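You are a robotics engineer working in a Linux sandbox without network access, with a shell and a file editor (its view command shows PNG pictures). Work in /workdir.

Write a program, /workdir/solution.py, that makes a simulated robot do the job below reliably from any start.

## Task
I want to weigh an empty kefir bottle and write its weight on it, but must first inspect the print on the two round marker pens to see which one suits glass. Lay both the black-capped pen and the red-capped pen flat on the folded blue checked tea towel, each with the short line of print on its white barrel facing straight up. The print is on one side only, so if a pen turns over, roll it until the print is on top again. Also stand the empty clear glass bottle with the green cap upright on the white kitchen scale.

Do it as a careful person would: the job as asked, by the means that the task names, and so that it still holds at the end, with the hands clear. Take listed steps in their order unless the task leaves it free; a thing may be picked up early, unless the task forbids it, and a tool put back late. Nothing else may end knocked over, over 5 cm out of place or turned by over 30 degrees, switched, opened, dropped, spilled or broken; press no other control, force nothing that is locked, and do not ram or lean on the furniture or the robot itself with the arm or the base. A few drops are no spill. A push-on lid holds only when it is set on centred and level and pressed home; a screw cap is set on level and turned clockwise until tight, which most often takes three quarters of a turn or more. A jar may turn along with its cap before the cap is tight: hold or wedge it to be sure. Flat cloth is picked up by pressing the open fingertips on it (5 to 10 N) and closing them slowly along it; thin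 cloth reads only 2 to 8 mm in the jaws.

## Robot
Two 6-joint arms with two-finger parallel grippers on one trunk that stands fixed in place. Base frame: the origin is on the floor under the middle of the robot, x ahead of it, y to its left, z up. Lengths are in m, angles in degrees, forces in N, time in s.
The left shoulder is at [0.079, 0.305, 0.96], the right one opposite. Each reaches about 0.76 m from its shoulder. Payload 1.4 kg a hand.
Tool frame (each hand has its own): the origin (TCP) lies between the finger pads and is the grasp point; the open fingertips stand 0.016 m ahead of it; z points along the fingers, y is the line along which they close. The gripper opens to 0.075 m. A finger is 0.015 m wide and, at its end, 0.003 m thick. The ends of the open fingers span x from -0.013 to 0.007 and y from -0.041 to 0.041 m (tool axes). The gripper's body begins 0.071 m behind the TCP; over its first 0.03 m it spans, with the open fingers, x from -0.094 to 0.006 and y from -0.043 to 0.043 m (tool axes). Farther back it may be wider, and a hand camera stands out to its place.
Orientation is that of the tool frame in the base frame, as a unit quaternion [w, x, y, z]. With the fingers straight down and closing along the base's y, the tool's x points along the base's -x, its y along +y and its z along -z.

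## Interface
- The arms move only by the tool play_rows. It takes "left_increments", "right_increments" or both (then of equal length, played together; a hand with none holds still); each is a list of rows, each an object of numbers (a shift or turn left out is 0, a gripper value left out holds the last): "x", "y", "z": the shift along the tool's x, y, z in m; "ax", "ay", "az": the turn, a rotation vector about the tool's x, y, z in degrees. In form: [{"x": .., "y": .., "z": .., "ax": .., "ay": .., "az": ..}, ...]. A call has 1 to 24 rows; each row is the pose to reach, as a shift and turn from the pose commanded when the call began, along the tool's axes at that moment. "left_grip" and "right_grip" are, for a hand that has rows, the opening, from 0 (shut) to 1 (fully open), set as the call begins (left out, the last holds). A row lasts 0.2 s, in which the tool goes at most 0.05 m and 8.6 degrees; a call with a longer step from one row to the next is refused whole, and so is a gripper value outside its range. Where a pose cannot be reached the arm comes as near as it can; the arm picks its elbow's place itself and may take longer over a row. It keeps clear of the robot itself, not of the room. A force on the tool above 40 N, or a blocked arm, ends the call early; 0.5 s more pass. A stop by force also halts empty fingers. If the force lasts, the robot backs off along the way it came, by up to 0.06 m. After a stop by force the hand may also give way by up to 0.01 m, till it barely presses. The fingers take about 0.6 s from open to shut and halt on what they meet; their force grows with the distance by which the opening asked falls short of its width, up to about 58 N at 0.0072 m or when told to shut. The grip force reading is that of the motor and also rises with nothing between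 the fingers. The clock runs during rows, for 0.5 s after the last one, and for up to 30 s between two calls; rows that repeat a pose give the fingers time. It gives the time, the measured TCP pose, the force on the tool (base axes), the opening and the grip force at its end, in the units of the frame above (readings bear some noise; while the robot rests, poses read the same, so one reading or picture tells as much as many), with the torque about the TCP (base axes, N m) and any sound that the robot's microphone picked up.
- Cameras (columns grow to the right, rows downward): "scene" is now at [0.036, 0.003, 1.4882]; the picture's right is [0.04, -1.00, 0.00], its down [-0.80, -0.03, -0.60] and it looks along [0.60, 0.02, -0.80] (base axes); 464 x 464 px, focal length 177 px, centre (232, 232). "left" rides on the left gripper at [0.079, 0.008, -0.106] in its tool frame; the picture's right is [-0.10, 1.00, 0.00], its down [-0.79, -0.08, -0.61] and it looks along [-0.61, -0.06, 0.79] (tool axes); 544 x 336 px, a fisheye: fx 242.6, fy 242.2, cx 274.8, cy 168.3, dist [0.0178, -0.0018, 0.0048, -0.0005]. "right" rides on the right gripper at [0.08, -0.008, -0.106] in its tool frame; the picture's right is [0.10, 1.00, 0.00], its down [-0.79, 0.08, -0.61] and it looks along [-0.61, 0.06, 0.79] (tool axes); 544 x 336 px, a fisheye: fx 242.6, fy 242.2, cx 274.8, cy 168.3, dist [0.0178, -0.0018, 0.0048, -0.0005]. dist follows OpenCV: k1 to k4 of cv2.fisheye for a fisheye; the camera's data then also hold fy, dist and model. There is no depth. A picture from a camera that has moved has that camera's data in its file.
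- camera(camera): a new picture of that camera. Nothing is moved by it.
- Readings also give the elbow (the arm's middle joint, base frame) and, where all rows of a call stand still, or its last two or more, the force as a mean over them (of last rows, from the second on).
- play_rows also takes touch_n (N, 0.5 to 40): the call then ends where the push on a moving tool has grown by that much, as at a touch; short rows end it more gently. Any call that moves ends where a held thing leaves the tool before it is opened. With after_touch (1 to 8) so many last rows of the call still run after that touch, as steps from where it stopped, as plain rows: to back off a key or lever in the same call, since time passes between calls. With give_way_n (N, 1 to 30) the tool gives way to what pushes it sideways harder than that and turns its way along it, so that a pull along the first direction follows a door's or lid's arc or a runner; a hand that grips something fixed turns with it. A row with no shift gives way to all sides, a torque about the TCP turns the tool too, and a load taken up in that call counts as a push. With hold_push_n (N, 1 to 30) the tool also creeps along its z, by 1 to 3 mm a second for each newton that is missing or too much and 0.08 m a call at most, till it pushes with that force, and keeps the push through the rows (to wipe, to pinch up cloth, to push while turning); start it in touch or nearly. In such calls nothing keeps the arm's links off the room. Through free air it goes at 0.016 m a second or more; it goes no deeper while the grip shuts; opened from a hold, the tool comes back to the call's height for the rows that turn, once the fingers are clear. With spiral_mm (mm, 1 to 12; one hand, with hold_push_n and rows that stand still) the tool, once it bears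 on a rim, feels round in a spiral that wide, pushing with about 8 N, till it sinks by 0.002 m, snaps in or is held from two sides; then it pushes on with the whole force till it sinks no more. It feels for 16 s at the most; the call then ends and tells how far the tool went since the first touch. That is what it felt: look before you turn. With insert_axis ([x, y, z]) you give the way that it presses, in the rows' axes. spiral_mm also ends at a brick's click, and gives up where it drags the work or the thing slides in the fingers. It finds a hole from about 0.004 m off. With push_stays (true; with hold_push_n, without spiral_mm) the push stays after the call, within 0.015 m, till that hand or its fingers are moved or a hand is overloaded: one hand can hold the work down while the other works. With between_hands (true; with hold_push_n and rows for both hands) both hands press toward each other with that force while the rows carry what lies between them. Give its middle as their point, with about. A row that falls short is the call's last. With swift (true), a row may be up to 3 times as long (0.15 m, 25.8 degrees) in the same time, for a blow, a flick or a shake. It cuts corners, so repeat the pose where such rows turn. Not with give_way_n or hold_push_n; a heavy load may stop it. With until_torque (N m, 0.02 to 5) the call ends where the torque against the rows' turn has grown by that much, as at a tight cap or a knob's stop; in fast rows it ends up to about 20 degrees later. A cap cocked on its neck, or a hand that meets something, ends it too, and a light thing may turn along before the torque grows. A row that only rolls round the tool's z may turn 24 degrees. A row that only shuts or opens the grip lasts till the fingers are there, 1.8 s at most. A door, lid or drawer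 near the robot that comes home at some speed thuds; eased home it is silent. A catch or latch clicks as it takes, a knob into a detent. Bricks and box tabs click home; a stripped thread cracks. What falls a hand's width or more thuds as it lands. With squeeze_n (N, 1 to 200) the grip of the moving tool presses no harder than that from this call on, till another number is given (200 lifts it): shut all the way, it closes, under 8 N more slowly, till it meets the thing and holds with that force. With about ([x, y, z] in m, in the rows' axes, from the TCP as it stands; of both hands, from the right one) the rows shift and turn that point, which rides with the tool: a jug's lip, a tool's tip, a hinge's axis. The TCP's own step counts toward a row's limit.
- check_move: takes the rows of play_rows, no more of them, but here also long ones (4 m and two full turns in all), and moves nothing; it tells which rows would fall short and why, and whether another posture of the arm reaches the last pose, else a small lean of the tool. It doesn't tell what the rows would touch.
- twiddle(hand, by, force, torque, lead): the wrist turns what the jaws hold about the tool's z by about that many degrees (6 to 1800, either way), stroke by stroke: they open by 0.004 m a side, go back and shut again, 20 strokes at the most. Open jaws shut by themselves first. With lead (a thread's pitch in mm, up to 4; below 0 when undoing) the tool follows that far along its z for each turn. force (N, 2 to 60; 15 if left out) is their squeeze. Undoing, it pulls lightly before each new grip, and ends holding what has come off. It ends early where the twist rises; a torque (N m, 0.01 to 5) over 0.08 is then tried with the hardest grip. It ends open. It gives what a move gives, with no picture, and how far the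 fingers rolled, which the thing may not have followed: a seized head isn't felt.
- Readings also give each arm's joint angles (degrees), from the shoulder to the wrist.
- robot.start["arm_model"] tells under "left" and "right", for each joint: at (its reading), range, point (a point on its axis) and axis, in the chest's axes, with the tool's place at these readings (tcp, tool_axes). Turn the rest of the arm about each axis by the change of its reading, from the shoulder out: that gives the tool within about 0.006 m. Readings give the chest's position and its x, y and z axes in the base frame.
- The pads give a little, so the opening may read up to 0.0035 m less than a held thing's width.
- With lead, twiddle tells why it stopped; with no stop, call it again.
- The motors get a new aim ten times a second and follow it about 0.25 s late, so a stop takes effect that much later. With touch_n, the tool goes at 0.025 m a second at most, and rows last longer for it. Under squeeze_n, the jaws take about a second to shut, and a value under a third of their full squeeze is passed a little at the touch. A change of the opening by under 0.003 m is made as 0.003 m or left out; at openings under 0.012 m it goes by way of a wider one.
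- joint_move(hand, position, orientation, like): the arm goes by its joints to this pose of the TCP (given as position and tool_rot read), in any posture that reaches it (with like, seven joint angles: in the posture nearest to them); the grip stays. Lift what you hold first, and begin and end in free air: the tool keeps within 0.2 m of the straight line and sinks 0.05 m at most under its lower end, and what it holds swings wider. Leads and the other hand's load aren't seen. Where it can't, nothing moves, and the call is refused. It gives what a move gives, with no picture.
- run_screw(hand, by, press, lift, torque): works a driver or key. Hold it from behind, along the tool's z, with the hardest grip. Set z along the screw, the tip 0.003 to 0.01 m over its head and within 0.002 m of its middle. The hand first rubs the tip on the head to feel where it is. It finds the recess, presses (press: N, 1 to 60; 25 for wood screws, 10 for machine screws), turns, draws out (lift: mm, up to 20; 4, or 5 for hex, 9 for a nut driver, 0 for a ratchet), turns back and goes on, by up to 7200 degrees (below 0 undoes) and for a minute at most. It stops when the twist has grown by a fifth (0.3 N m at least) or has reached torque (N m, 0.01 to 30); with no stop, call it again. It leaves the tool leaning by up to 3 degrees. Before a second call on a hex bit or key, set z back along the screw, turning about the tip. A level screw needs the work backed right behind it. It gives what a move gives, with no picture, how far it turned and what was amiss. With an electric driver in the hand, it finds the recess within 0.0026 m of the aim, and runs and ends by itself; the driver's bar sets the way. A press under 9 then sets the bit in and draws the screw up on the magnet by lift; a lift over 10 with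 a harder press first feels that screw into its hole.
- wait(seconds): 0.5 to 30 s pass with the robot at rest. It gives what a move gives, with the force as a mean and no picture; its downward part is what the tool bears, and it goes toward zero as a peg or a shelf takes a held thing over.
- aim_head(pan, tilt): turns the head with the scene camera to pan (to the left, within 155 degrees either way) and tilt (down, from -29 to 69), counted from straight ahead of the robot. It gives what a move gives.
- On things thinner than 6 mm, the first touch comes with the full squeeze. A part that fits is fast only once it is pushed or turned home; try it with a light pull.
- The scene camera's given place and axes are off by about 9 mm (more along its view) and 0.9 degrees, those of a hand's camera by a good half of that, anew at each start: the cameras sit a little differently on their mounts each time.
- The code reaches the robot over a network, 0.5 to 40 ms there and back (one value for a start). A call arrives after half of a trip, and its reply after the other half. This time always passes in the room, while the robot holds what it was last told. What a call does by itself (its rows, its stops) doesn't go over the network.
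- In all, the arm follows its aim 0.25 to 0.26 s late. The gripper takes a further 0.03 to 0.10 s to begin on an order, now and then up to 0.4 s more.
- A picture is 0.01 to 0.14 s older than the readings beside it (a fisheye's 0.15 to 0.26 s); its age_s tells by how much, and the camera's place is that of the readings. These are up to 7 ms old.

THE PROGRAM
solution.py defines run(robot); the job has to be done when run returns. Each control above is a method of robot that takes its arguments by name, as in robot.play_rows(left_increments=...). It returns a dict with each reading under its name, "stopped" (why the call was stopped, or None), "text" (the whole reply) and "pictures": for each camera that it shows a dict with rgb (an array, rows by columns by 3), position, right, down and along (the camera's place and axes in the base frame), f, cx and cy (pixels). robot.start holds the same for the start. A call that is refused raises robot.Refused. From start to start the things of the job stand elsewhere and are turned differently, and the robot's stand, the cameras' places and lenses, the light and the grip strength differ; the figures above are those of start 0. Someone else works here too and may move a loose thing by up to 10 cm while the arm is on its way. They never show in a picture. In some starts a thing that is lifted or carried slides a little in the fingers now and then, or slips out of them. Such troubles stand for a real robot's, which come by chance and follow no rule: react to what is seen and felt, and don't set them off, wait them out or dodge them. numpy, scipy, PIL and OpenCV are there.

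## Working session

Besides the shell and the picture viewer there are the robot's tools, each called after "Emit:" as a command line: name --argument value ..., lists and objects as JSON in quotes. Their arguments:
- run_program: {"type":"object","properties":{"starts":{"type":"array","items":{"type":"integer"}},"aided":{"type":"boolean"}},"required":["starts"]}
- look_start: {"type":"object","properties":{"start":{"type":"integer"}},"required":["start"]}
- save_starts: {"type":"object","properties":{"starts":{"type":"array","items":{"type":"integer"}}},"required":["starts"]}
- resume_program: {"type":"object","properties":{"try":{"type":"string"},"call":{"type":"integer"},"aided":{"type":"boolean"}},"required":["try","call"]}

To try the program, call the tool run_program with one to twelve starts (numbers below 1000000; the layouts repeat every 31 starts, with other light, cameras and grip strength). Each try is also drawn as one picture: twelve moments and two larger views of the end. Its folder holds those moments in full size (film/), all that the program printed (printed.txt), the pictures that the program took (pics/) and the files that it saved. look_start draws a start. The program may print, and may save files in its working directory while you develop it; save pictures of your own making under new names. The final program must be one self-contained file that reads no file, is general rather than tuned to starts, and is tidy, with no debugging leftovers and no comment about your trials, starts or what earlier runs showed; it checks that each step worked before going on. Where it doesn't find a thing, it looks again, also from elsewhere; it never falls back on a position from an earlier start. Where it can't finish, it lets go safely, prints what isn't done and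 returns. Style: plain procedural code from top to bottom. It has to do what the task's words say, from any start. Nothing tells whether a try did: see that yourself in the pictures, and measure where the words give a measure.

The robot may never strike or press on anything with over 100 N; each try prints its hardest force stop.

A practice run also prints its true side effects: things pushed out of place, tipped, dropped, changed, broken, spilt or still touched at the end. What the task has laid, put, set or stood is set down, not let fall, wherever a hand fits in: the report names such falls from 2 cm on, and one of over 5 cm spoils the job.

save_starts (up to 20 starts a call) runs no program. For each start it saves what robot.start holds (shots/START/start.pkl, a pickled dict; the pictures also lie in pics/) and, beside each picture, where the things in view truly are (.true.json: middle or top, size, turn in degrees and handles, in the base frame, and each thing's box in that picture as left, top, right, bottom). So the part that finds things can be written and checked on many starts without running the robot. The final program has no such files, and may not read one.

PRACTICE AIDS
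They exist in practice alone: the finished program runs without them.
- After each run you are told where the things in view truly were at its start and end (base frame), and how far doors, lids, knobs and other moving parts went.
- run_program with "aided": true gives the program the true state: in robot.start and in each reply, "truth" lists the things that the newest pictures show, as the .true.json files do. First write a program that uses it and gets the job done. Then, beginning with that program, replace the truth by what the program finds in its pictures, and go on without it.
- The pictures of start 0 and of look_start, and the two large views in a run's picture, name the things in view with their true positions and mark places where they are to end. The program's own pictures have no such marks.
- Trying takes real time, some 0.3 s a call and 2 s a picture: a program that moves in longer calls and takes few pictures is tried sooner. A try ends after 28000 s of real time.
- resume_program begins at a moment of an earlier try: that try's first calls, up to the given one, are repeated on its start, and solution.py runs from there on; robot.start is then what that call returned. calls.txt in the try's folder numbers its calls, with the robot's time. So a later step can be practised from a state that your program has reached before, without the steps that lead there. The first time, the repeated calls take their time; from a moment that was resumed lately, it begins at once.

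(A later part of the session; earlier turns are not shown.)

```bash
cd /workdir && cat src/d_survey.py src/e_pens.py
```

```text
# ---------------------------------------------------------------- keeping track of the things

def surface_under(rig, points):
    """The height of the counter, the towel or the scale at these places."""
    z = np.full(points.shape[:-1], COUNTER_Z)
    for kind in ('towel', 'scale'):
        slab = rig['things'].get(kind)
        if slab is not None:
            z = np.where(inside_by(slab, points) > 0, slab['centre'][2], z)
    return z


def distance_to_pen(pen, points):
    if pen is None:
        return np.ones(points.shape[:-1])
    axis = heading_vector(pen['heading'])
    along = np.clip((points[..., :2] - pen['centre'][:2]) @ axis[:2], -PEN_HALF, PEN_HALF)
    return flat_distance(points, pen['centre'] + along[..., None] * axis)


def distance_to_bowl(rig, points):
    bowl = rig['things'].get('bowl')
    return np.ones(points.shape[:-1]) if bowl is None else flat_distance(points, bowl) - BOWL_RADIUS


def free_room(rig, moved):
    """For each cell of the map, how far around it the counter is bare but for the moved thing."""
    things = rig['things']
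    free = rig['bare'] > 0
    if moved in PENS:
        free |= distance_to_pen(things[moved], MAP_XY) < 0.028
        if things['bottle'] is not None:
            free &= flat_distance(MAP_XY, things['bottle']['foot']) > BOTTLE_RADIUS + 0.01
    free &= (surface_under(rig, MAP_XY) == COUNTER_Z) & (distance_to_bowl(rig, MAP_XY) > 0)
    return CELL * cv2.distanceTransform(free.astype(np.uint8), cv2.DIST_L2, 5)


def find_pen(rig, view, colour, near=np.array([0.55, 0.0]), reach=0.6):
    """The rough place of a pen, on whatever it lies."""
    pen = spot_pen(view, colour, float(surface_under(rig, near)) + PEN_RADIUS, near, reach)
    if pen is not None:
        z = float(surface_under(rig, pen['centre'])) + PEN_RADIUS
        if abs(z - pen['centre'][2]) > 0.002:
            pen = spot_pen(view, colour, z, pen['centre'], 0.05)
    return pen


def measure_pen(rig, view, pen, size_spread=0.003):
    """The exact pose of a pen in a close view, with the roll of its print."""
    ground = surface_under(rig, pen_points(pen['centre'], pen['heading']))
    level = np.ptp(ground) < 0.002
    spread = [0.006, 0.004, 0.0008 if level else 0.01, 0.5 if level else 10.0, 4.0, size_spread]
    centre, axis, stretch, fitting = fit_barrel(view, pen['centre'], turn(2, pen['heading']), spread)
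    roll = print_roll(view, centre, axis)
    note('pen', centre, heading_of(axis), 'pitch', np.degrees(axis[2]), 'stretch', stretch, 'fit', fitting, 'roll', roll)  # DEV
    if fitting < 0.45:
        return None
    return {'centre': centre, 'heading': float(heading_of(axis)), 'axis': axis, 'stretch': stretch,
            'fitting': fitting, 'roll': roll}


def see_pen(rig, view, colour, near, reach):
    pen = find_pen(rig, view, colour, near, reach)
    return pen and measure_pen(rig, view, pen)


def find_standing_bottle(rig, view):
    """The bottle from its cap: a green patch of the right size, with nothing white around it."""
    white = colour_classes(view['image'])['white']
    best_cost, bottle = 0.8, None
    for blob in green_blobs(view, 0.6):
        for floor in (COUNTER_Z + SCALE_HEIGHT, COUNTER_Z):
            distance = (floor + CAP_HEIGHT - view['place'][2]) / min(blob['ray'][2], -0.01)
            foot = at_height(view['place'] + distance * blob['ray'], floor)
            if surface_under(rig, foot) > COUNTER_Z:
                break
        ring = foot + CAP_HEIGHT * UP + 0.04 * heading_vector(np.arange(0, 360, 20)) @ view['axes'].T
        cost = (2.5 * abs(np.log(blob['distance'] / distance))
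                + 0.4 * sample(white, project(view, ring[None])).mean()
                + 6 * max(0.0, abs(foot[1] - 0.06) - 0.37) + 5 * max(0.0, foot[0] - 0.85))
        note('cap', foot, cost)  # DEV
        if cost < best_cost:
            best_cost, bottle = cost, {'foot': foot}
    return bottle


def overview(rig):
    """Parks both hands and finds everything anew in the head camera's picture."""
    for hand in HANDS:
        park(rig, hand)
    view = look(rig, 'scene')
    things = rig['things']
    for kind in ('towel', 'scale'):
        things[kind] = find_slab([view], kind)
    for colour in PENS:
        things[colour] = find_pen(rig, view, colour)
    things['bottle'] = find_standing_bottle(rig, view)
    bowl = find_bowl(view)
    things['bowl'] = things.get('bowl') if bowl is None else bowl
    granite, seen = from_above(view, COUNTER_Z)
    rig['bare'] = morph(colour_classes(blur(granite, 2.0))['granite'] * seen > 0.3, cv2.MORPH_CLOSE, 5)


def viewing_pose(hand, place, short=0.05, height=0.085):
    """A pose from which the hand's camera looks down on a place."""
    out = at_height(place - ARM_BASE[hand], 0.0)
    distance = np.clip(np.linalg.norm(out) - short, 0.36, 0.5)
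    return (at_height(ARM_BASE[hand] + distance * unit(out), COUNTER_Z + height),
            hand_axes(heading_of(out), np.interp(distance, [0.4, 0.5], [10.0, 22.0])))


def calibrate(rig):
    """Makes the map and finds how the three cameras truly sit.  Returns False if it cannot."""
    robot = rig['robot']
    for hand in HANDS:
        park(rig, hand)
    overhead = robot.camera(camera='scene')['pictures']['scene']
    balance_colours(rig, 'scene', overhead)
    scene = make_view(rig, 'scene', overhead)
    rig['map'] = speckles(scene, 0.5)[0]
    overview(rig)
    views, pens = {}, {}
    for hand, colour in (('left', 'red'), ('right', 'black')):
        places = [ARM_BASE[hand] + [0.48, -inward * OUTWARD[hand], 0.0] for inward in (0.2, -0.1)]
        if rig['things'][colour] is not None:
            places.insert(0, rig['things'][colour]['centre'])
        for place in places:
            travel(rig, hand, viewing_pose(hand, place), opening=FULL_OPENING)
            set_jaws(rig, hand, FULL_OPENING)
            picture = robot.camera(camera=hand)['pictures'][hand]
            balance_colours(rig, hand, picture)
            if calibrate_mount(rig, hand, picture):
                view = locate_hand(rig, hand, make_view(rig, hand, picture))
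                if view['matches'] is not None:
                    views[hand], pens[hand] = view, (colour, place, rig['now'])
                    break
        else:
            return False
        park(rig, hand)
    level_head_camera(rig, list(views.values()))
    place, axes = rig['mount']['scene']
    rig['map'] = speckles(dict(scene, axes=axes), 0.5)[0]
    sizes = []
    for hand, (colour, near, readings) in pens.items():
        view = views[hand] = locate_hand(dict(rig, now=readings), hand, views[hand])
        pen = find_pen(rig, view, colour, near, 0.13)
        pen = pen and measure_pen(rig, view, pen, 0.03)
        if pen is not None:
            sizes.append(pen['stretch'])
    size = np.mean(sizes) if sizes else 1.0
    place = place + (place[2] - COUNTER_Z) * (1 / size - 1) * (0.3 * UP + 0.7 * axes[:, 2] / axes[2, 2])
    rig['mount']['scene'] = (place, axes)
    rig['map'] = speckles(dict(scene, place=place, axes=axes), 0.5)[0]
    for hand, (_, _, readings) in pens.items():
        locate_hand(dict(rig, now=readings), hand, views[hand])
    rig['usual_error'] = dict(rig['error'])
    return True


# ---------------------------------------------------------------- the pens

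PEN_OPENING = 0.027
MOST_LEAN = 17.0
HIDDEN_ROLL = -144.0
# The barrel rests, and sits in the jaws, on narrow flats that are this many degrees apart.
FLAT = 18.0
# Ways to hold a pen: the hand's heading from the pen's, its tilt, its lean, the place on the barrel.
PEN_GRIPS = np.array([(flip, tilt, lean, along) for flip in (0, 180) for tilt in range(-22, 39, 4)
                      for lean in (0, -4, 4, -16, 16) for along in (0.0, -0.042)], float)
GRIP_COSTS = (((PEN_GRIPS[:, 1] - 8) / 24) ** 2 + (PEN_GRIPS[:, 2] / 7) ** 2
              + 0.8 * (PEN_GRIPS[:, 3] != 0))


def other_pen(rig, colour):
    return rig['things'].get(PENS[1 - PENS.index(colour)])


def grip_pose(centre, heading, grip):
    """The hand's pose that holds a lying pen by this grip, the fingertips just off the ground."""
    flip, tilt, lean, along = np.moveaxis(grip, -1, 0)
    slant, roll = np.radians(tilt), np.radians(np.abs(lean))
    depth = (PEN_RADIUS - 0.0012 - (PEN_OPENING / 2 + 0.002) * np.sin(roll)) / np.cos(roll)
    down = np.stack([np.sin(slant), 0 * slant, np.cos(slant)], -1)
    in_tool = FINGERTIP - down * (depth - 0.004 * np.abs(np.sin(slant)))[..., None]
    axes = hand_axes(heading + flip, tilt, lean)
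    return centre + along[..., None] * heading_vector(heading) - apply(axes, in_tool), axes


def pose_cost(rig, hand, position, axes):
    """How awkward true poses are: near the end of the arm's reach, or near the bottle."""
    read = as_read(rig, hand, position, axes)
    farther = unit(at_height(position - ARM_BASE[hand], 0.0)) + UP
    cost = np.where(joint_margin(hand, *read) > 3.0, 0.0, np.inf)
    for spare, price in ((0.004, np.inf), (0.012, 2.0), (0.022, 0.7), (0.035, 0.3)):
        cost = cost + np.where(joint_margin(hand, read[0] + spare * farther, read[1]) > 0, 0.0, price)
    cost = cost + (joints_for(hand, *read)[..., 5] / 110) ** 4
    gap = bottle_gap(rig, hand, position, axes)
    return cost + np.where(gap > 0.008, 4 * ramp(gap, 0.04, 0.008) ** 2, np.inf)


def holding_costs(rig, hand, colour, grips, centres, headings):
    """The cost of holding the pen by each grip (rows) at each lying place (columns)."""
    position, axes = grip_pose(centres[None], headings[None], grips[:, None])
    cost = pose_cost(rig, hand, position, axes)
    for side in (-0.019, 0.019):
        finger = position + apply(axes, FINGERTIP + [0.0, side, 0.0])
        blocked = ((surface_under(rig, finger) > centres[:, 2])
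                   | (distance_to_pen(other_pen(rig, colour), finger) < PEN_RADIUS + 0.002))
        cost = cost + 6.0 * blocked
    return cost


def towel_slots(rig, colour):
    """Places for a pen on the towel: middles, headings and what speaks against each."""
    towel, other = rig['things']['towel'], other_pen(rig, colour)
    alone = other is None or inside_by(towel, other['centre']) < 0
    sidesteps = (-0.023, 0.023) if alone else np.arange(-0.046, 0.047, 0.0115)
    headings, aside = (grid.ravel() for grid in np.meshgrid(np.arange(0.0, 360, 12), sidesteps))
    centres = towel['centre'] + PEN_RADIUS * UP + aside[:, None] * heading_vector(headings + 90)
    points = pen_points(centres, headings)
    margin = inside_by(towel, points).min(-1)
    gap = distance_to_pen(other, points).min(-1)
    cost = (3 * ramp(margin, 0.009, -0.002) + 4 * ramp(gap, 0.044, 0.026) ** 2
            + ramp(np.abs(aside), 0.025, 0.06))
    usable = (margin > -0.002) & (gap > 0.026)
    return centres[usable], headings[usable], cost[usable]


def counter_slots(rig, colour):
    """Free places on the counter between the arms, for passing a pen from hand to hand."""
    room = free_room(rig, colour)
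    x, y, headings = (grid.ravel() for grid in np.meshgrid(
        np.arange(0.36, 0.57, 0.025), np.arange(-0.15, 0.16, 0.025), np.arange(0.0, 360, 30)))
    centres = at_height(np.c_[x, y], COUNTER_Z + PEN_RADIUS)
    spare = map_value(room, pen_points(centres, headings)).min(-1)
    usable = (spare > 0.026) & (map_value(room, centres) > 0.04)
    return centres[usable], headings[usable], 1.5 * ramp(spare[usable], 0.055, 0.026)


def slot_costs(rig, hand, colour, slots):
    """For each grip and slot, the cost of moving the pen there; None if it cannot be gripped."""
    pen = rig['things'][colour]
    taking = GRIP_COSTS + holding_costs(rig, hand, colour, PEN_GRIPS, pen['centre'][None],
                                        np.array([pen['heading']]))[:, 0]
    chosen = np.argsort(taking)[:40]
    chosen = chosen[np.isfinite(taking[chosen])]
    if len(chosen) == 0 or len(slots[0]) == 0:
        return None
    way = 3 * flat_distance(slots[0], pen['centre']) + np.abs(wrap(slots[1] - pen['heading'])) / 200
    laying = holding_costs(rig, hand, colour, PEN_GRIPS[chosen], slots[0], slots[1])
    return PEN_GRIPS[chosen], taking[chosen, None] + laying + slots[2] + way


def onward_costs(rig, hand, colour, slots):
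    """For each slot on the counter, the cost for this hand to take the pen on to the towel."""
    plain = PEN_GRIPS[:, 2] == 0
    centres, headings, against = towel_slots(rig, colour)
    laying = holding_costs(rig, hand, colour, PEN_GRIPS[plain], centres, headings) + against
    taking = holding_costs(rig, hand, colour, PEN_GRIPS[plain], slots[0], slots[1])
    return (taking + (GRIP_COSTS[plain] + laying.min(1, initial=np.inf))[:, None]).min(0)


def room_left_costs(rig, colour, slots):
    """For each slot on the empty towel, how hard it makes it to lay the second pen beside it."""
    second = PENS[1 - PENS.index(colour)]
    pen = rig['things'].get(second)
    if pen is None or inside_by(rig['things']['towel'], pen['centre']) >= 0:
        return 0.0
    plans = [slot_costs(rig, hand, second, slots) for hand in HANDS]
    direct = np.min([np.full(len(slots[0]), 7.0)] + [plan[1].min(0) for plan in plans if plan], 0)
    points = pen_points(slots[0], slots[1])
    apart = np.array([distance_to_pen({'centre': centre, 'heading': heading}, points).min(-1)
                      for centre, heading in zip(slots[0], slots[1])]) > 0.04
    return np.where(apart, direct, 7.0).min(1)


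def plan_pen_move(rig, colour):
    """The best next move of a pen: onto the towel, or to where the other hand can take it on."""
    best = {'cost': np.inf}
    for goal in ('towel', 'counter'):
        if best['cost'] < 4.0:
            break
        slots = towel_slots(rig, colour) if goal == 'towel' else counter_slots(rig, colour)
        later = room_left_costs(rig, colour, slots) if goal == 'towel' else 0.0
        for hand, partner in (HANDS, HANDS[::-1]):
            options = slot_costs(rig, hand, colour, slots)
            if options is None:
                continue
            grips, costs = options
            if goal == 'counter':
                costs = costs + 2.0 + onward_costs(rig, partner, colour, slots)
            costs = costs + 1.0 * (flat_distance(true_pose(rig, hand)[0],
                                                 rig['things'][colour]['centre']) > 0.15)
            grip, slot = np.unravel_index(np.argmin(costs + later), costs.shape)
            if costs[grip, slot] < best['cost']:
                best = {'cost': costs[grip, slot], 'hand': hand, 'grip': grips[grip], 'goal': goal,
                        'centre': slots[0][slot], 'heading': slots[1][slot]}
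    note('plan', colour, best)  # DEV
    return best if np.isfinite(best['cost']) else None


def inspect_pen(rig, colour, plan):
    """Hovers over a pen, a little to its clip's side, and measures it.  None if it is not there."""
    hand, pen = plan['hand'], rig['things'][colour]
    park(rig, HANDS[1 - HANDS.index(hand)])
    position, axes = grip_pose(pen['centre'], pen['heading'], plan['grip'] * [1, 1, 0, 1])
    position = position + 0.05 * UP + 0.025 * heading_vector(pen['heading'] - 90)
    goal = drawn_back(hand, (position, axes), 0.01)
    rise(rig, hand, goal[0][2])
    travel(rig, hand, goal, 0.15, FULL_OPENING)
    set_jaws(rig, hand, FULL_OPENING)
    view = look(rig, hand)
    if view['matches'] is None:
        return None
    return see_pen(rig, view, colour, pen['centre'], 0.12)


def nearest_flat(angle):
    return FLAT * round(angle / FLAT)


def resting_roll(pen):
    return HIDDEN_ROLL if pen['roll'] is None else nearest_flat(pen['roll'])


def jaw_roll(axes, pen_axis):
    """How far the jaws are leaned about the axis of the pen between them."""
    return np.degrees(np.arcsin(axes[2, 1])) * np.sign(np.cross(pen_axis, axes[:, 1])[2])


def leaned_for_roll(rig, hand, pen, grip):
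    """The grip, leaned after the print so that leaning back when laying it down rolls it up."""
    wanted = np.clip(grip[2] + resting_roll(pen) * np.cos(np.radians(grip[0])), -MOST_LEAN, MOST_LEAN)
    for lean in np.linspace(wanted, grip[2], 6):
        leaned = np.array([grip[0], grip[1], lean, grip[3]])
        if np.isfinite(pose_cost(rig, hand, *grip_pose(pen['centre'], pen['heading'], leaned))):
            break
    return leaned


def holds_pen(rig, hand):
    return 0.011 < rig['now'][hand + '_opening'] < 0.023


def take_pen(rig, colour, plan):
    """Centres the jaws on the pen and grips it.  Returns its pose in the tool frame, or None."""
    hand, pen = plan['hand'], rig['things'][colour]
    roll, grip = resting_roll(pen), leaned_for_roll(rig, hand, pen, plan['grip'])
    position, axes = grip_pose(pen['centre'], pen['heading'], grip)
    if not move(rig, hand, [(position + 0.024 * UP, axes)], 0.04, 0.045):
        return None
    for height, opening, least_fit in ((0.024, 0.045, 0.7), (0.005, 0.038, 0.45)):
        set_jaws(rig, hand, opening)
        if not settle(rig, hand, (position + height * UP, axes), 0.002, 0.003, 3):
            return None
        seen = measure_pen(rig, look(rig, hand), pen)
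        if seen is not None and seen['fitting'] > least_fit:
            pen = seen
        elif height > 2 * PEN_RADIUS:
            return None
        position, axes = grip_pose(pen['centre'], pen['heading'], grip)
    set_jaws(rig, hand, PEN_OPENING)
    if not settle(rig, hand, (position, axes), 0.0006, 0.0012, 8):
        return None
    set_jaws(rig, hand, 0.0, squeeze_n=40)
    set_jaws(rig, hand, 0.0)
    if not holds_pen(rig, hand):
        return None
    position, axes = true_pose(rig, hand)
    in_plane = np.array([1.0, 0.0, 1.0])
    return {'centre': in_plane * (axes.T @ (pen['centre'] - position)),
            'axis': unit(in_plane * (axes.T @ pen['axis'])),
            'roll': nearest_flat(roll - jaw_roll(axes, pen['axis']))}


def pen_in_hand(rig, hand, view, held):
    """Measures anew how the pen lies in the jaws: its middle, its axis and its print's side."""
    position, axes = true_pose(rig, hand)
    axis = axes @ held['axis']
    frame = np.column_stack([axis, axes[:, 1], np.cross(axis, axes[:, 1])])
    centre, axis, _, fitting = fit_barrel(view, position + axes @ held['centre'], frame,
                                          [0.004, 0.0006, 0.002, 3.0, 0.7, 0.002])
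    roll = print_roll(view, centre, axis)
    note('held', axes.T @ (centre - position) * 1e3, held['centre'] * 1e3, 'pitch', np.degrees(axis[2]), np.degrees(frame[2, 0]), 'fit', fitting, 'roll', roll)  # DEV
    if fitting < 0.4:
        return held
    in_jaws = held['roll']
    if roll is not None and abs(in_jaws) < 40:
        in_jaws = nearest_flat(0.25 * in_jaws + 0.75 * (roll - jaw_roll(axes, axis)))
    return {'centre': axes.T @ (centre - position), 'axis': axes.T @ axis, 'roll': in_jaws}


def laying_pose(rig, hand, held, centre, heading):
    """The hand's pose that lays the held pen flat at a place, its print as far up as can be."""
    axes = true_pose(rig, hand)[1]
    axis = axes @ held['axis']
    roll = held['roll'] + jaw_roll(axes, axis)
    level = turn(1, np.degrees(np.arcsin(axis[2]))) @ turn(2, -heading_of(axis)) @ axes
    corners = FINGERTIP + [(x, y, 0.0) for x in (-0.004, 0.004) for y in (-0.011, 0.011)]
    best_cost, best = np.inf, None
    for change in np.arange(-44.0, 45.0):
        axes = turn(2, heading) @ turn(0, change) @ level
        digging = max(0.0, -PEN_RADIUS - ((corners - held['centre']) @ axes[2]).min())
        position = centre - axes @ held['centre'] + digging * UP
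        cost = (abs(roll + change) + 0.01 * abs(change) + 20000 * max(0.0, digging - 0.0005)
                + 20 * max(0.0, 3.0 - joint_margin(hand, *as_read(rig, hand, position, axes))))
        if cost < best_cost:
            best_cost, best = cost, (position, axes)
    note('laying', roll, best_cost, 'lean', np.degrees(np.arcsin(best[1][2, 1])))  # DEV
    return best


def carry_pen(rig, colour, plan, held):
    """Carries the held pen low to above its slot.  Returns the hand's view there, or None."""
    hand = plan['hand']
    position, axes = true_pose(rig, hand)
    centre, heading = position + axes @ held['centre'], heading_of(axes @ held['axis'])
    swept = centre + np.linspace(0, 1, 12)[:, None] * (plan['centre'] - centre)
    turned = heading + np.linspace(0, 1, 12) * wrap(plan['heading'] - heading)
    crosses = distance_to_pen(other_pen(rig, colour), pen_points(swept, turned)).min() < 0.028
    z = COUNTER_Z + PEN_RADIUS + (0.046 if crosses else 0.034)
    if not nudge(rig, hand, (position + (z - centre[2] + 0.004) * UP, axes), 0.05):
        return None
    axes = turn(2, plan['heading'] - heading) @ axes
    if not travel(rig, hand, (at_height(plan['centre'], z) - axes @ held['centre'], axes), 0.12):
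        return None
    set_jaws(rig, hand, 0.0)
    return look(rig, hand) if holds_pen(rig, hand) else None


def renew_slot(rig, colour, plan, view):
    """Looks whether the towel is still where it was; if not, picks a new slot and returns True."""
    before = rig['things']['towel']
    scene = look(rig, 'scene')
    towel = find_slab([view, scene], 'towel', before['centre'], 0.14)
    if towel is None or flat_distance(towel['centre'], before['centre']) < 0.008:
        return False
    rig['things']['towel'] = towel
    centres, headings, against = towel_slots(rig, colour)
    costs = holding_costs(rig, plan['hand'], colour, plan['grip'][None], centres, headings)[0]
    slot = np.argmin(costs + against + np.abs(wrap(headings - plan['heading'])) / 100)
    plan.update(centre=centres[slot], heading=headings[slot])
    return True


def move_pen(rig, colour, plan):
    """Takes the pen, lays it in its slot and lets go.  Returns False if anything went amiss."""
    hand = plan['hand']
    held = take_pen(rig, colour, plan)
    if held is None:
        return False
    for _ in range(3):
        view = carry_pen(rig, colour, plan, held)
        if view is None:
            return False
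        if plan['goal'] != 'towel' or not renew_slot(rig, colour, plan, view):
            break
    held = pen_in_hand(rig, hand, view, held)
    position, axes = laying_pose(rig, hand, held, plan['centre'], plan['heading'])
    if not (move(rig, hand, [(position + 0.008 * UP, axes)], 0.03)
            and settle(rig, hand, (position - 0.001 * UP, axes), 0.004, 0.001, 3)
            and holds_pen(rig, hand)):
        return False
    dev_look(rig, hand, 'down')  # DEV
    set_jaws(rig, hand, 0.025)
    set_jaws(rig, hand, 0.032)
    rig['things'][colour] = {'centre': plan['centre'], 'heading': plan['heading']}
    position, axes = true_pose(rig, hand)
    along_fingers = unit(UP - axes[2, 1] * axes[:, 1])
    return move(rig, hand, [(position + 0.035 * along_fingers, axes)], 0.04)


def pen_lies_right(rig, pen, tolerance):
    margin = inside_by(rig['things']['towel'], pen_points(pen['centre'], pen['heading'])).min()
    return (pen['roll'] is not None and abs(pen['roll']) < tolerance and margin > -0.004
            and abs(pen['axis'][2]) < 0.07)


def lay_pen(rig, colour):
    """Moves and rolls a pen until a close look shows it on the towel with its print on top."""
    things = rig['things']
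    rig['error'].update(rig['usual_error'])
    for attempt in range(8):
        if things[colour] is None or things['towel'] is None:
            return False
        plan = plan_pen_move(rig, colour)
        if plan is None:
            return False
        before, pen = things[colour], inspect_pen(rig, colour, plan)
        if pen is None:
            overview(rig)
            continue
        things[colour] = pen
        if pen_lies_right(rig, pen, 9.0):
            return True
        if (flat_distance(pen['centre'], before['centre']) > 0.02
                or abs(wrap(pen['heading'] - before['heading'])) > 10):
            continue
        if not move_pen(rig, colour, plan):
            set_jaws(rig, plan['hand'], 0.034)
            overview(rig)
    return False
```

```bash
cd /workdir && cat src/b_vision.py
```

```text
# ---------------------------------------------------------------- pictures

def fisheye_radius(view, angle):
    return angle * np.polyval(np.r_[view['dist'][::-1], 1.0], angle ** 2)


def project(view, points):
    local = (points - view['place']) @ view['axes']
    if view['dist'] is None:
        factor = 1.0 / np.maximum(local[..., 2], 1e-6)
    else:
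        radius = np.hypot(local[..., 0], local[..., 1]) + 1e-12
        factor = fisheye_radius(view, np.minimum(np.arctan2(radius, local[..., 2]), 2.0)) / radius
    return view['centre'] + view['focal'] * local[..., :2] * factor[..., None]


def ray_through(view, pixel):
    flat = (pixel - view['centre']) / view['focal']
    if view['dist'] is None:
        return view['axes'] @ unit(np.r_[flat, 1.0])
    angles = np.linspace(0.0, 1.6, 200)
    angle = np.interp(np.linalg.norm(flat), fisheye_radius(view, angles), angles)
    return view['axes'] @ np.r_[np.sin(angle) * unit(flat), np.cos(angle)]


def sample(image, pixels):
    return cv2.remap(image, np.clip(pixels, -9, 9999).astype(np.float32), None, cv2.INTER_LINEAR)


def blur(image, sigma):
    return cv2.GaussianBlur(image.astype(np.float32), (0, 0), sigma)


def morph(mask, operation, width):
    kernel = cv2.getStructuringElement(cv2.MORPH_ELLIPSE, (width, width))
    return cv2.morphologyEx(mask.astype(np.float32), operation, kernel)


def ramp(value, zero, one):
    return np.clip((value - zero) / (one - zero), 0.0, 1.0)


def colour_classes(image):
    """For each colour that matters, how well each pixel fits it (0 to 1)."""
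    r, g, b = image[..., 0], image[..., 1], image[..., 2]
    yellowness, redness = (r - b) / (r + b + 0.1), (r - g) / (r + g + 0.1)
    return {
        'granite': (ramp(yellowness, 0.09, 0.14) * ramp(redness, 0.25, 0.18)
                    * ramp(redness, -0.04, 0.0) * ramp(r, 0.18, 0.26)),
        'white': ramp(np.abs(yellowness), 0.16, 0.07) * ramp(image.min(-1), 0.32, 0.5),
        'black': ramp(image.max(-1), 0.45, 0.3) * ramp(np.abs(r - b), 0.15, 0.07),
        'red': ramp(redness, 0.17, 0.3) * ramp(r, 0.2, 0.35),
        'blue': ramp(yellowness, -0.06, -0.16) * ramp(b - g, 0.0, 0.05),
        'green': ramp((g - r) / (g + 0.1), 0.02, 0.13) * ramp((g - b) / (g + 0.1), -0.05, 0.01)}


def from_above(view, z, steepness=0.2):
    """The picture as it lies on the level plane at z, in the map's cells, and where it holds."""
    points = at_height(MAP_XY, z)
    pixels = project(view, points)
    drop = (view['place'][2] - z) / np.linalg.norm(points - view['place'], axis=-1)
    seen = (sample(view['clear'], pixels) > 0.99) & (drop > steepness)
    return sample(view['image'], pixels), seen.astype(np.float32)


def map_value(layer, points):
    cells = np.round((points[..., :2] - MAP_ORIGIN) / CELL).astype(int)
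    cells = np.clip(cells, 0, np.array(layer.shape) - 1)
    return layer[cells[..., 0], cells[..., 1]]


def unhidden_pixels(rig, name, view):
    """A mask of the pixels that show the room, not the robot or the rim of the lens."""
    clear = np.ones(view['image'].shape[:2], np.float32)
    for hand in HANDS:
        position, axes = true_pose(rig, hand)
        if hand == name:
            gap = rig['now'][hand + '_opening'] / 2 - 0.001
            parts = [[(x, y, z) for x in (0.008, -0.094) for y in (-0.05, 0.0, 0.05)
                      for z in (-0.058, -0.11)]]
            for side in (-1, 1):
                parts.append([(x, side * (gap + y), z) for x, y, z in (
                    (0.008, 0.0, 0.017), (0.008, 0.004, 0.017), (-0.002, 0.0, 0.017),
                    (0.008, 0.026, -0.06), (0.008, 0.01, -0.08), (-0.09, 0.0, -0.07))])
            for part in parts:
                corners = project(view, position + np.array(part) @ axes.T).astype(np.int32)
                cv2.fillConvexPoly(clear, cv2.convexHull(corners), 0.0)
            rows, columns = np.indices(clear.shape)
            from_centre = np.hypot(columns - view['centre'][0], rows - view['centre'][1])
            clear[from_centre > 1.09 * view['focal'][0]] = 0.0
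            continue
        ball = unit(np.mgrid[-1:2, -1:2, -1:2].reshape(3, -1).T)
        for middle, radius in zip(*arm_balls(hand, position, axes)):
            if (middle - view['place']) @ view['axes'][:, 2] > radius + 0.02:
                corners = project(view, middle + (radius + 0.01) * ball).astype(np.int32)
                cv2.fillConvexPoly(clear, cv2.convexHull(corners), 0.0)
    return clear


def make_view(rig, name, picture):
    """A picture in balanced colours, with the best known place of its camera."""
    place = np.array(picture['position'], float)
    axes = np.array([picture['right'], picture['down'], picture['along']], float).T
    axes = from_rotvec(to_rotvec(axes))
    if name == 'scene':
        place, axes = rig['mount'].setdefault(name, (place, axes))
    else:
        position, tool = read_pose(rig, name)
        mount = rig['mount'].setdefault(name, (tool.T @ (place - position), tool.T @ axes))
        position, tool = true_pose(rig, name)
        place, axes = position + tool @ mount[0], tool @ mount[1]
    gain = rig['gain'].get(name, 1 / 255)
    view = {'place': place, 'axes': axes, 'dist': picture.get('dist'),
            'focal': np.array([picture['f'], picture.get('fy', picture['f'])]),
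            'centre': np.array([picture['cx'], picture['cy']]) - 0.5,
            'image': np.minimum(picture['rgb'] * gain, 255 * np.min(gain)).astype(np.float32)}
    view['clear'] = unhidden_pixels(rig, name, view)
    return view


def balance_colours(rig, name, picture):
    """Sets the camera's gains so that the counter has its usual colour and white is 1."""
    rig['gain'][name] = 1.0
    image, seen = from_above(make_view(rig, name, picture), COUNTER_Z, 0.3)
    middle = (np.abs(MAP_XY[..., 0] - 0.63) < 0.22) & (np.abs(MAP_XY[..., 1]) < 0.6)
    colours = image[middle & (seen > 0)]
    gain = GRANITE_COLOUR / np.median(colours, 0)
    granite = colour_classes(colours * gain)['granite'] > 0.5
    rig['gain'][name] = GRANITE_COLOUR / np.median(colours[granite], 0)


def fit_outline(image, clear, outline, spread, reaches):
    """Fits the parameters of a model to the edges of a shape that is brighter than its ground.

    outline(parameters) gives pixels on the edge, pixels a little farther along it and pixels
    inside.  spread tells how far each parameter is expected to be from 0, and reaches how many
    pixels are searched in each round.  Returns the parameters and the share of edges that fit.
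    """
    spread = np.r_[spread, 0.5]
    values = np.zeros(len(spread))
    for reach in reaches:
        edge, ahead, inside = outline(values[:-1])
        inward = unit(ahead - edge) @ np.array([[0.0, 1.0], [-1.0, 0.0]])
        inward *= np.sign(((inside - edge) * inward).sum(1))[:, None]
        steps = np.arange(-reach, reach + 0.01, 0.2)
        probes = edge[:, None] + steps[:, None] * inward[:, None]
        rise = sample(image, probes + inward[:, None]) - sample(image, probes - inward[:, None])
        rise *= sample(clear, probes + 2 * inward[:, None]) > 0.99
        best = (rise * (1 - 0.3 * (steps / reach) ** 4)).argmax(1)
        found = edge + steps[best, None] * inward
        weight = ramp(rise[np.arange(len(best)), best], 0.02, 0.1)

        def misses(trial):
            blur_bias = trial[-1]
            return ((outline(trial[:-1])[0] - found) * inward).sum(1) + blur_bias

        for _ in range(2):
            trust = weight / np.hypot(1.0, misses(values) / (0.25 * reach))
            values = least_squares(lambda trial: np.r_[trust * misses(trial), trial / spread],
                                   values, x_scale=spread, max_nfev=6).x
    return values[:-1], np.mean((np.abs(misses(values)) < 1.0) & (weight > 0.3))


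# ---------------------------------------------------------------- where the hands truly are

def finger_edges(opening):
    """Tool-frame points on the outline of the fingers, farther along it, and inside it."""
    rows = []
    for side in (-1, 1):
        def outer(z):
            thickness = np.interp(z, FINGER_Z, FINGER_THICKNESS)
            return np.c_[np.full(len(z), 0.007), side * (opening / 2 + thickness), z]

        def inner(z):
            gap = opening / 2 + 0.052 * (0.016 - z)
            return np.c_[np.interp(z, FINGER_Z, FINGER_FLARE), side * gap, z]

        z = np.linspace(-0.038, 0.013, 40)
        rows += [(outer(z), outer(z + 0.002), inner(z)), (inner(z), inner(z + 0.002), outer(z))]
        end = np.tile([0.007, side * (opening / 2 + 0.0012), 0.016], (3, 1))
        rows.append((end, end + [0.0, 0.001, 0.0], end - [0.0, 0.0, 0.005]))
    return np.concatenate([np.array(row) for row in rows], 1)


def calibrate_mount(rig, hand, picture):
    """Finds from the outline of the fingers how the camera sits on the hand."""
    view = make_view(rig, hand, picture)
    place, axes = rig['mount'][hand]
    darkness = 1.0 - np.sqrt(blur(view['image'][..., 0], 0.7))
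    edges = finger_edges(rig['now'][hand + '_opening'])

    def outline(values):
        return project(dict(view, place=place + values[:3], axes=from_rotvec(values[3:]) @ axes),
                       edges)

    edge, ahead, inside = outline(np.zeros(6))
    inward = unit(ahead - edge) @ np.array([[0.0, 1.0], [-1.0, 0.0]])
    inward *= 3 * np.sign(((inside - edge) * inward).sum(1))[:, None]
    shifts = np.mgrid[-15:16, -15:16, -7:8].reshape(3, -1).T * [0.0015, 0.0015, 0.004] @ axes.T
    pixels = project(dict(view, place=place, axes=axes), edges[0] - shifts[:, None])
    contrast = sample(darkness, pixels + inward) - sample(darkness, pixels - inward)
    place = place + shifts[np.minimum(contrast, 0.25).sum(1).argmax()]
    values, fitting = fit_outline(darkness, np.ones_like(darkness), outline,
                                  [0.01, 0.01, 0.01, 0.4, 0.4, 0.4], (6, 3, 2))
    note('mount', hand, (place + values[:3] - rig['mount'][hand][0]) * 1e3, values[3:], fitting)  # DEV
    if fitting > 0.7:
        rig['mount'][hand] = (place + values[:3], from_rotvec(values[3:]) @ axes)
    return fitting > 0.7


def speckles(view, softness):
    """The counter's pattern from above, freed of light and shade, and where it is seen."""
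    image, seen = from_above(view, COUNTER_Z, 0.24)
    granite = colour_classes(blur(image, 1.5))['granite'] > 0.5
    mask = morph(morph(granite, cv2.MORPH_CLOSE, 5) * seen, cv2.MORPH_ERODE, 5)
    grey = np.log(image[..., :2].mean(-1) + 0.08) * mask
    fine, coarse = (blur(grey, sigma) / (blur(mask, sigma) + 1e-4) for sigma in (softness, 5.0))
    return (fine - coarse) * mask, mask


def match_speckles(rig, view, reach, stride):
    """Pairs of camera-frame rays and the places on the map that they show."""
    pattern, mask = speckles(view, 1.2)
    half = 11
    wide = half + reach
    filled = cv2.blur(mask, (2 * half + 1, 2 * half + 1))[wide:-wide:stride, wide:-wide:stride]
    seen_at, found_at = [], []
    for i, j in np.argwhere(filled > 0.7) * stride + wide:
        score = cv2.matchTemplate(rig['map'][i - wide:i + wide + 1, j - wide:j + wide + 1],
                                  pattern[i - half:i + half + 1, j - half:j + half + 1],
                                  cv2.TM_CCORR_NORMED)
        a, b = np.unravel_index(score.argmax(), score.shape)
        if 0.5 < score[a, b] < 0.999 and 0 < min(a, b) and max(a, b) < 2 * reach:
            before = np.array([score[a - 1, b], score[a, b - 1]])
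            after = np.array([score[a + 1, b], score[a, b + 1]])
            between = (before - after) / (2 * (before + after - 2 * score[a, b]) - 1e-9)
            seen_at.append(MAP_XY[i, j])
            found_at.append(MAP_XY[i, j] + CELL * (np.array([a, b]) + between - reach))
    if len(seen_at) < 15:
        return None
    seen_at, found_at = np.array(seen_at), np.array(found_at)
    agree = cv2.findHomography(seen_at / CELL, found_at / CELL, cv2.RANSAC, 1.0)[1]
    if agree is None or agree.sum() < max(15, 0.25 * len(seen_at)):
        return None
    agree = agree.ravel() > 0
    rays = (at_height(seen_at[agree], COUNTER_Z) - view['place']) @ view['axes']
    return rays, at_height(found_at[agree], COUNTER_Z)


def on_counter(place, axes, rays):
    directions = rays @ axes.T
    return (place + directions * ((COUNTER_Z - place[2]) / directions[:, 2:]))[:, :2]


def locate_hand(rig, hand, view):
    """Matches a hand's view to the map and notes how far the arm's reading is off."""
    first = view
    spread = np.array([0.01, 0.01, 0.01, 1.5, 1.5, 1.5])
    for reach, stride in ((28, 9), (5, 6), (3, 6)):
        matches = match_speckles(rig, view, reach, stride)
        if matches is None:
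            if reach > 5:
                continue
            note('locate failed', hand)  # DEV
            return dict(first, matches=None)

        def moved(values):
            return first['place'] + values[:3], from_rotvec(values[3:]) @ first['axes']

        def misses(values):
            gaps = on_counter(*moved(values), matches[0]) - matches[1][:, :2]
            return np.r_[gaps.ravel() / 0.001, values / spread]

        place, axes = moved(least_squares(misses, np.zeros(6), x_scale=spread, loss='soft_l1').x)
        view = dict(view, place=place, axes=axes, matches=matches)
    position, tool = read_pose(rig, hand)
    true_tool = view['axes'] @ rig['mount'][hand][1].T
    true_position = view['place'] - true_tool @ rig['mount'][hand][0]
    rig['error'][hand] = (true_position - position, tool.T @ true_tool)
    note('locate', hand, len(matches[0]), rig['error'][hand][0] * 1e3, to_rotvec(rig['error'][hand][1]))  # DEV
    return view


def level_head_camera(rig, views):
    """Corrects the slant of the head camera so that its map agrees with the hands' views."""
    place, axes = rig['mount']['scene']

    def misses(values):
        head = from_rotvec([values[0], values[1], 0.0]) @ axes
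        gaps = [values[:2]]
        for view, change in zip(views, values[2:].reshape(-1, 6)):
            rays, points = view['matches']
            seen = on_counter(view['place'] + 0.01 * change[:3],
                              from_rotvec(change[3:]) @ view['axes'], rays)
            local = (at_height(seen, COUNTER_Z) - place) @ head
            gaps.append((unit(local) - unit((points - place) @ axes)).ravel() / 0.001)
        return np.concatenate(gaps)

    values = least_squares(misses, np.zeros(2 + 6 * len(views)), loss='soft_l1').x
    note('level', values[:2])  # DEV
    rig['mount']['scene'] = (place, from_rotvec([values[0], values[1], 0.0]) @ axes)


# ---------------------------------------------------------------- finding things

def best_placement(layers, headings, score_of, near, reach):
    """Tries a pattern at all cells near a place and all headings: score, place and heading.

    score_of gets a function that gives a layer's mean over a box (from, to along the heading,
    from, to across it) for each cell.
    """
    half = int((reach + 0.12) / CELL)
    offsets = CELL * np.moveaxis(np.mgrid[-half:half + 1, -half:half + 1], 0, -1)
    in_reach = np.linalg.norm(offsets, axis=-1) <= reach
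    best = (-np.inf, None, None)
    for heading in headings:
        places = near[:2] + offsets @ turn(2, heading)[:2, :2].T
        cells = ((places - MAP_ORIGIN) / CELL)[..., ::-1].astype(np.float32)
        turned = {name: cv2.remap(layer.astype(np.float32), cells, None, cv2.INTER_LINEAR)
                  for name, layer in layers.items()}

        def box(name, x0, x1, y0, y1):
            size = [2 * int(span / CELL / 2) + 1 for span in (y1 - y0, x1 - x0)]
            shift = [-round((low + high) / 2 / CELL) for low, high in ((x0, x1), (y0, y1))]
            return np.roll(cv2.blur(turned[name], size), shift, (0, 1))

        score = np.where(in_reach, blur(score_of(box), 1.0), -1.0)
        cell = np.unravel_index(score.argmax(), score.shape)
        if score[cell] > best[0]:
            best = (float(score[cell]), places[cell], float(heading))
    return best


def find_slab(views, kind, near=np.array([0.55, 0.0]), reach=0.48):
    """The towel or the scale, from views that may each show only a part of it."""
    size, height = (TOWEL_SIZE, TOWEL_HEIGHT) if kind == 'towel' else (SCALE_SIZE, SCALE_HEIGHT)
    evidence, marks = 0.0, 0.0
    for view in views:
        image, seen = from_above(view, COUNTER_Z + height * (0.55 if kind == 'towel' else 0.8), 0.3)
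        classes = colour_classes(blur(image, 0.7))
        if kind == 'towel':
            own = morph(classes['blue'] * seen, cv2.MORPH_DILATE, 15) * (1 - classes['granite']) * seen
        else:
            plain = morph(classes['white'] * (1 - classes['blue']), cv2.MORPH_OPEN, 7)
            own = plain * seen
            marks = marks + ramp(image[..., 0], 0.7, 0.4) * seen
        evidence = evidence + own - classes['granite'] * seen * (1 - own)
    layers = {'own': np.clip(evidence, -1, 1)}

    def score_of(box):
        x, y = size[0] / 2, size[1] / 2
        rims = (box('own', -x - 0.012, x + 0.012, -y - 0.012, y + 0.012)
                + box('own', -x - 0.006, x + 0.006, -y - 0.006, y + 0.006))
        return 0.6 * box('own', -x, x, -y, y) + 0.2 * rims

    _, place, heading = best_placement(layers, range(0, 90 if kind == 'towel' else 180, 10),
                                       score_of, near, reach)
    score, place, heading = best_placement(layers, heading + np.arange(-8, 9), score_of, place, 0.02)
    note('slab', kind, score, place, heading)  # DEV
    if score < 0.5:
        return None
    slab = {'centre': at_height(place, COUNTER_Z + height), 'heading': heading, 'size': size}
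    if kind == 'scale':
        ahead = heading_vector(heading)
        on_top = inside_by(slab, MAP_XY) > 0.012
        display_side = np.sign((marks * on_top * ((MAP_XY - place) @ ahead[:2])).sum())
        slab['pan'] = slab['centre'] - display_side * PAN_OFFSET * ahead
    return slab


def find_bowl(view):
    """The middle of the clear glass bowl, from the dark arc of its rim; None if none shows."""
    image, seen = from_above(view, COUNTER_Z + BOWL_HEIGHT - 0.005, 0.4)
    grey = np.log(image[..., :2].mean(-1) + 0.08)
    dark = np.clip(blur(grey, 3.0) - grey, -0.2, 0.2) * seen
    offsets = CELL * np.moveaxis(np.mgrid[-32:33, -32:33], 0, -1)
    arc = (np.abs(np.linalg.norm(offsets, axis=-1) - BOWL_RADIUS + 0.003) < 0.002) & (offsets[..., 0] < 0.02)
    score = cv2.filter2D(dark, -1, arc / arc.sum())
    score *= blur(colour_classes(blur(image, 2.0))['granite'] * seen, 20.0) > 0.85
    cell = np.unravel_index(score.argmax(), score.shape)
    note('bowl', score[cell], MAP_XY[cell], (score * (flat_distance(MAP_XY, MAP_XY[cell]) > 0.04)).max())  # DEV
    return at_height(MAP_XY[cell], COUNTER_Z) if score[cell] > 0.11 else None


def spot_pen(view, colour, z, near, reach):
    """The rough place of a pen whose axis lies at height z: a white bar with a coloured end."""
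    image, seen = from_above(view, z)
    classes = colour_classes(image)
    layers = {'white': classes['white'] * seen, 'cap': classes[colour] * seen,
              'other': np.maximum(classes['granite'], classes['blue']) * seen}

    def score_of(box):
        barrel = np.minimum(box('white', -0.052, -0.020, -0.004, 0.004),
                            box('white', -0.020, 0.012, -0.004, 0.004))
        cap = box('cap', 0.026, 0.062, -0.004, 0.004)
        beside_cap = np.maximum(box('cap', 0.026, 0.062, 0.018, 0.024),
                                box('cap', 0.026, 0.062, -0.024, -0.018))
        beside_cap = np.maximum(beside_cap, box('cap', 0.090, 0.100, -0.004, 0.004))
        beside_barrel = np.minimum(box('white', -0.05, 0.01, 0.018, 0.024),
                                   box('white', -0.05, 0.01, -0.024, -0.018))
        fill = box('white', -0.06, 0.019, -0.008, 0.008) + box('cap', 0.019, 0.067, -0.008, 0.008)
        return (0.6 * np.minimum(barrel, cap - beside_cap) + 0.2 * fill - 0.25 * beside_barrel
                - 0.2 * box('other', -PEN_HALF, PEN_HALF, -0.008, 0.008))

    _, place, heading = best_placement(layers, range(0, 360, 8), score_of, near, reach)
    score, place, heading = best_placement(layers, heading + np.arange(-6, 7), score_of, place, 0.01)
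    note('spot', colour, score, place, heading)  # DEV
    if score < 0.45:
        return None
    return {'centre': at_height(place, z), 'heading': heading}


def barrel_edges(eye, centre, axis, stretch):
    """Points on the outline of a pen's white barrel, farther along it, and inside it."""
    to_eye = eye - centre - ((eye - centre) @ axis) * axis
    front, side = unit(to_eye), np.cross(axis, unit(to_eye))
    radius = stretch * BARREL_RADIUS
    limb = np.arccos(radius / np.linalg.norm(to_eye))
    line, arc = np.linspace(BARREL_FROM + 0.004, BARREL_TO - 0.004, 30), np.linspace(-1, 1, 10)
    along = np.r_[line, line, np.full(10, BARREL_FROM), np.full(10, BARREL_TO)]
    around = np.r_[np.full(30, -limb), np.full(30, limb), arc, arc]
    on_line = np.arange(80) < 60

    def surface(s, a):
        return (centre + stretch * s[:, None] * axis
                + radius * (np.cos(a)[:, None] * front + np.sin(a)[:, None] * side))

    return np.array([surface(along, around),
                     surface(along + 0.001 * on_line, around + 0.05 * ~on_line),
                     surface(np.where(on_line, along, -0.02), around * ~on_line)])


def fit_barrel(view, centre, axes, spread):
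    """Refines a pen's pose (x toward its cap): middle, axis, apparent size and share that fits.

    spread: of the shifts along its axes, of its turns about y and z, and of its size.
    """
    def placed(values):
        axis = axes @ from_rotvec([0.0, values[3], values[4]])[:, 0]
        return centre + axes @ values[:3], axis, 1.0 + values[5]

    def outline(values):
        return project(view, barrel_edges(view['place'], *placed(values)))

    whiteness = blur(view['image'].min(-1), 0.7)
    values, fitting = fit_outline(whiteness, view['clear'], outline, spread, (8, 5, 3, 2))
    return placed(values) + (fitting,)


def print_roll(view, centre, axis):
    """The angle about the pen's axis from straight up to its print, or None if none shows."""
    top = unit(UP - axis[2] * axis)
    side = np.cross(axis, top)
    to_eye = view['place'] - centre
    facing = np.degrees(np.arctan2(to_eye @ side, to_eye @ top))
    angles = facing + np.arange(-66.0, 67.0, 2.0)
    along = np.arange(BARREL_FROM + 0.006, BARREL_TO - 0.005, 0.001)
    rim = np.outer(np.cos(np.radians(angles)), top) + np.outer(np.sin(np.radians(angles)), side)
    pixels = project(view, centre + along[:, None] * axis + BARREL_RADIUS * rim[:, None])
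    shade = np.log(sample(np.ascontiguousarray(view['image'][..., 1]), pixels) + 0.05)
    printed = (along > PRINT_FROM) & (along < PRINT_TO)
    blank = (along < PRINT_FROM - 0.006) | (along > PRINT_TO + 0.006)
    slope, level = np.polyfit(along[blank], shade[:, blank].T, 1)
    ink = level + slope * along[printed].mean() - shade[:, printed].mean(1)
    ink = blur((ink - np.percentile(ink, 30))[:, None], 1.5).ravel()
    peak = ink.argmax()
    weight = np.maximum(ink - 0.4 * ink[peak], 0.0) * (np.abs(angles - angles[peak]) < 28)
    note('ink', ink[peak], angles[peak], facing)  # DEV
    if ink[peak] < 0.15:
        return None
    return float(wrap(weight @ angles / weight.sum() - INK_OFFSET))


def green_blobs(view, softness):
    """For each compact green patch: the ray to it and its distance, were it the bottle's cap."""
    green = colour_classes(blur(view['image'], softness))['green']
    green = morph(green > 0.5, cv2.MORPH_CLOSE, 3).astype(np.uint8)
    count, labels, stats, _ = cv2.connectedComponentsWithStats(green)
    blobs = []
    for label in range(1, count):
        area = stats[label, cv2.CC_STAT_AREA]
        if area < 12:
            continue
        pixels = np.argwhere(labels == label)[:, ::-1].astype(np.float32)
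        middle, sides, _ = cv2.minAreaRect(pixels)
        sides = np.array(sides) + 1
        if area < 0.35 * sides.prod() or sides.max() > 3.5 * sides.min():
            continue
        ray = ray_through(view, (middle + pixels.mean(0)) / 2)
        rim = np.array([ray_through(view, p) for p in cv2.convexHull(pixels)[:, 0]])
        width = np.ptp(rim @ unit(np.cross(ray, UP))) + 1 / view['focal'][0]
        blobs.append({'ray': ray, 'distance': 2 * CAP_RADIUS / width})
    return blobs


def cap_edges(eye, centre):
    """Points on the sides and top of the cap as seen from below, farther along, and inside."""
    limb = np.degrees(np.arccos(CAP_RADIUS / flat_distance(eye, centre)))
    side = np.linspace(-0.4, 0.4, 10) * CAP_LENGTH
    heights = np.r_[side, side, np.full(20, CAP_LENGTH / 2)]
    around = np.r_[np.full(10, -limb), np.full(10, limb), np.linspace(-limb, limb, 20)]
    on_side = np.arange(40) < 20

    def surface(height, angle):
        return (centre + height[:, None] * UP
                + CAP_RADIUS * heading_vector(heading_of(eye - centre) + angle))

    return np.array([surface(heights, around),
                     surface(heights + 0.001 * on_side, around + 2.0 * ~on_side),
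                     np.tile(centre, (40, 1))])


def see_cap(view, near, reach):
    """The exact middle of the bottle's cap in a hand's view, if it is within reach of a place."""
    guesses = [view['place'] + blob['distance'] * blob['ray'] - 0.005 * UP
               for blob in green_blobs(view, 1.3)]
    guess = min(guesses, key=lambda place: np.linalg.norm(place - near), default=near + UP)
    if np.linalg.norm(guess - near) > reach + 0.03:
        return None
    greenness = 2 * blur(view['image'][..., 1] - view['image'][..., 0], 0.7)
    shift, fitting = fit_outline(greenness, view['clear'],
                                 lambda trial: project(view, cap_edges(view['place'], guess + trial)),
                                 [0.02, 0.02, 0.02], (8, 5, 3, 2))
    note('see cap', guess + shift, 'shift', shift * 1e3, 'from near', (guess + shift - near) * 1e3, fitting)  # DEV
    miss = guess + shift - near
    if fitting < 0.4 or np.linalg.norm(miss) > reach or abs(miss[2]) > 0.035:
        return None
    return guess + shift
```

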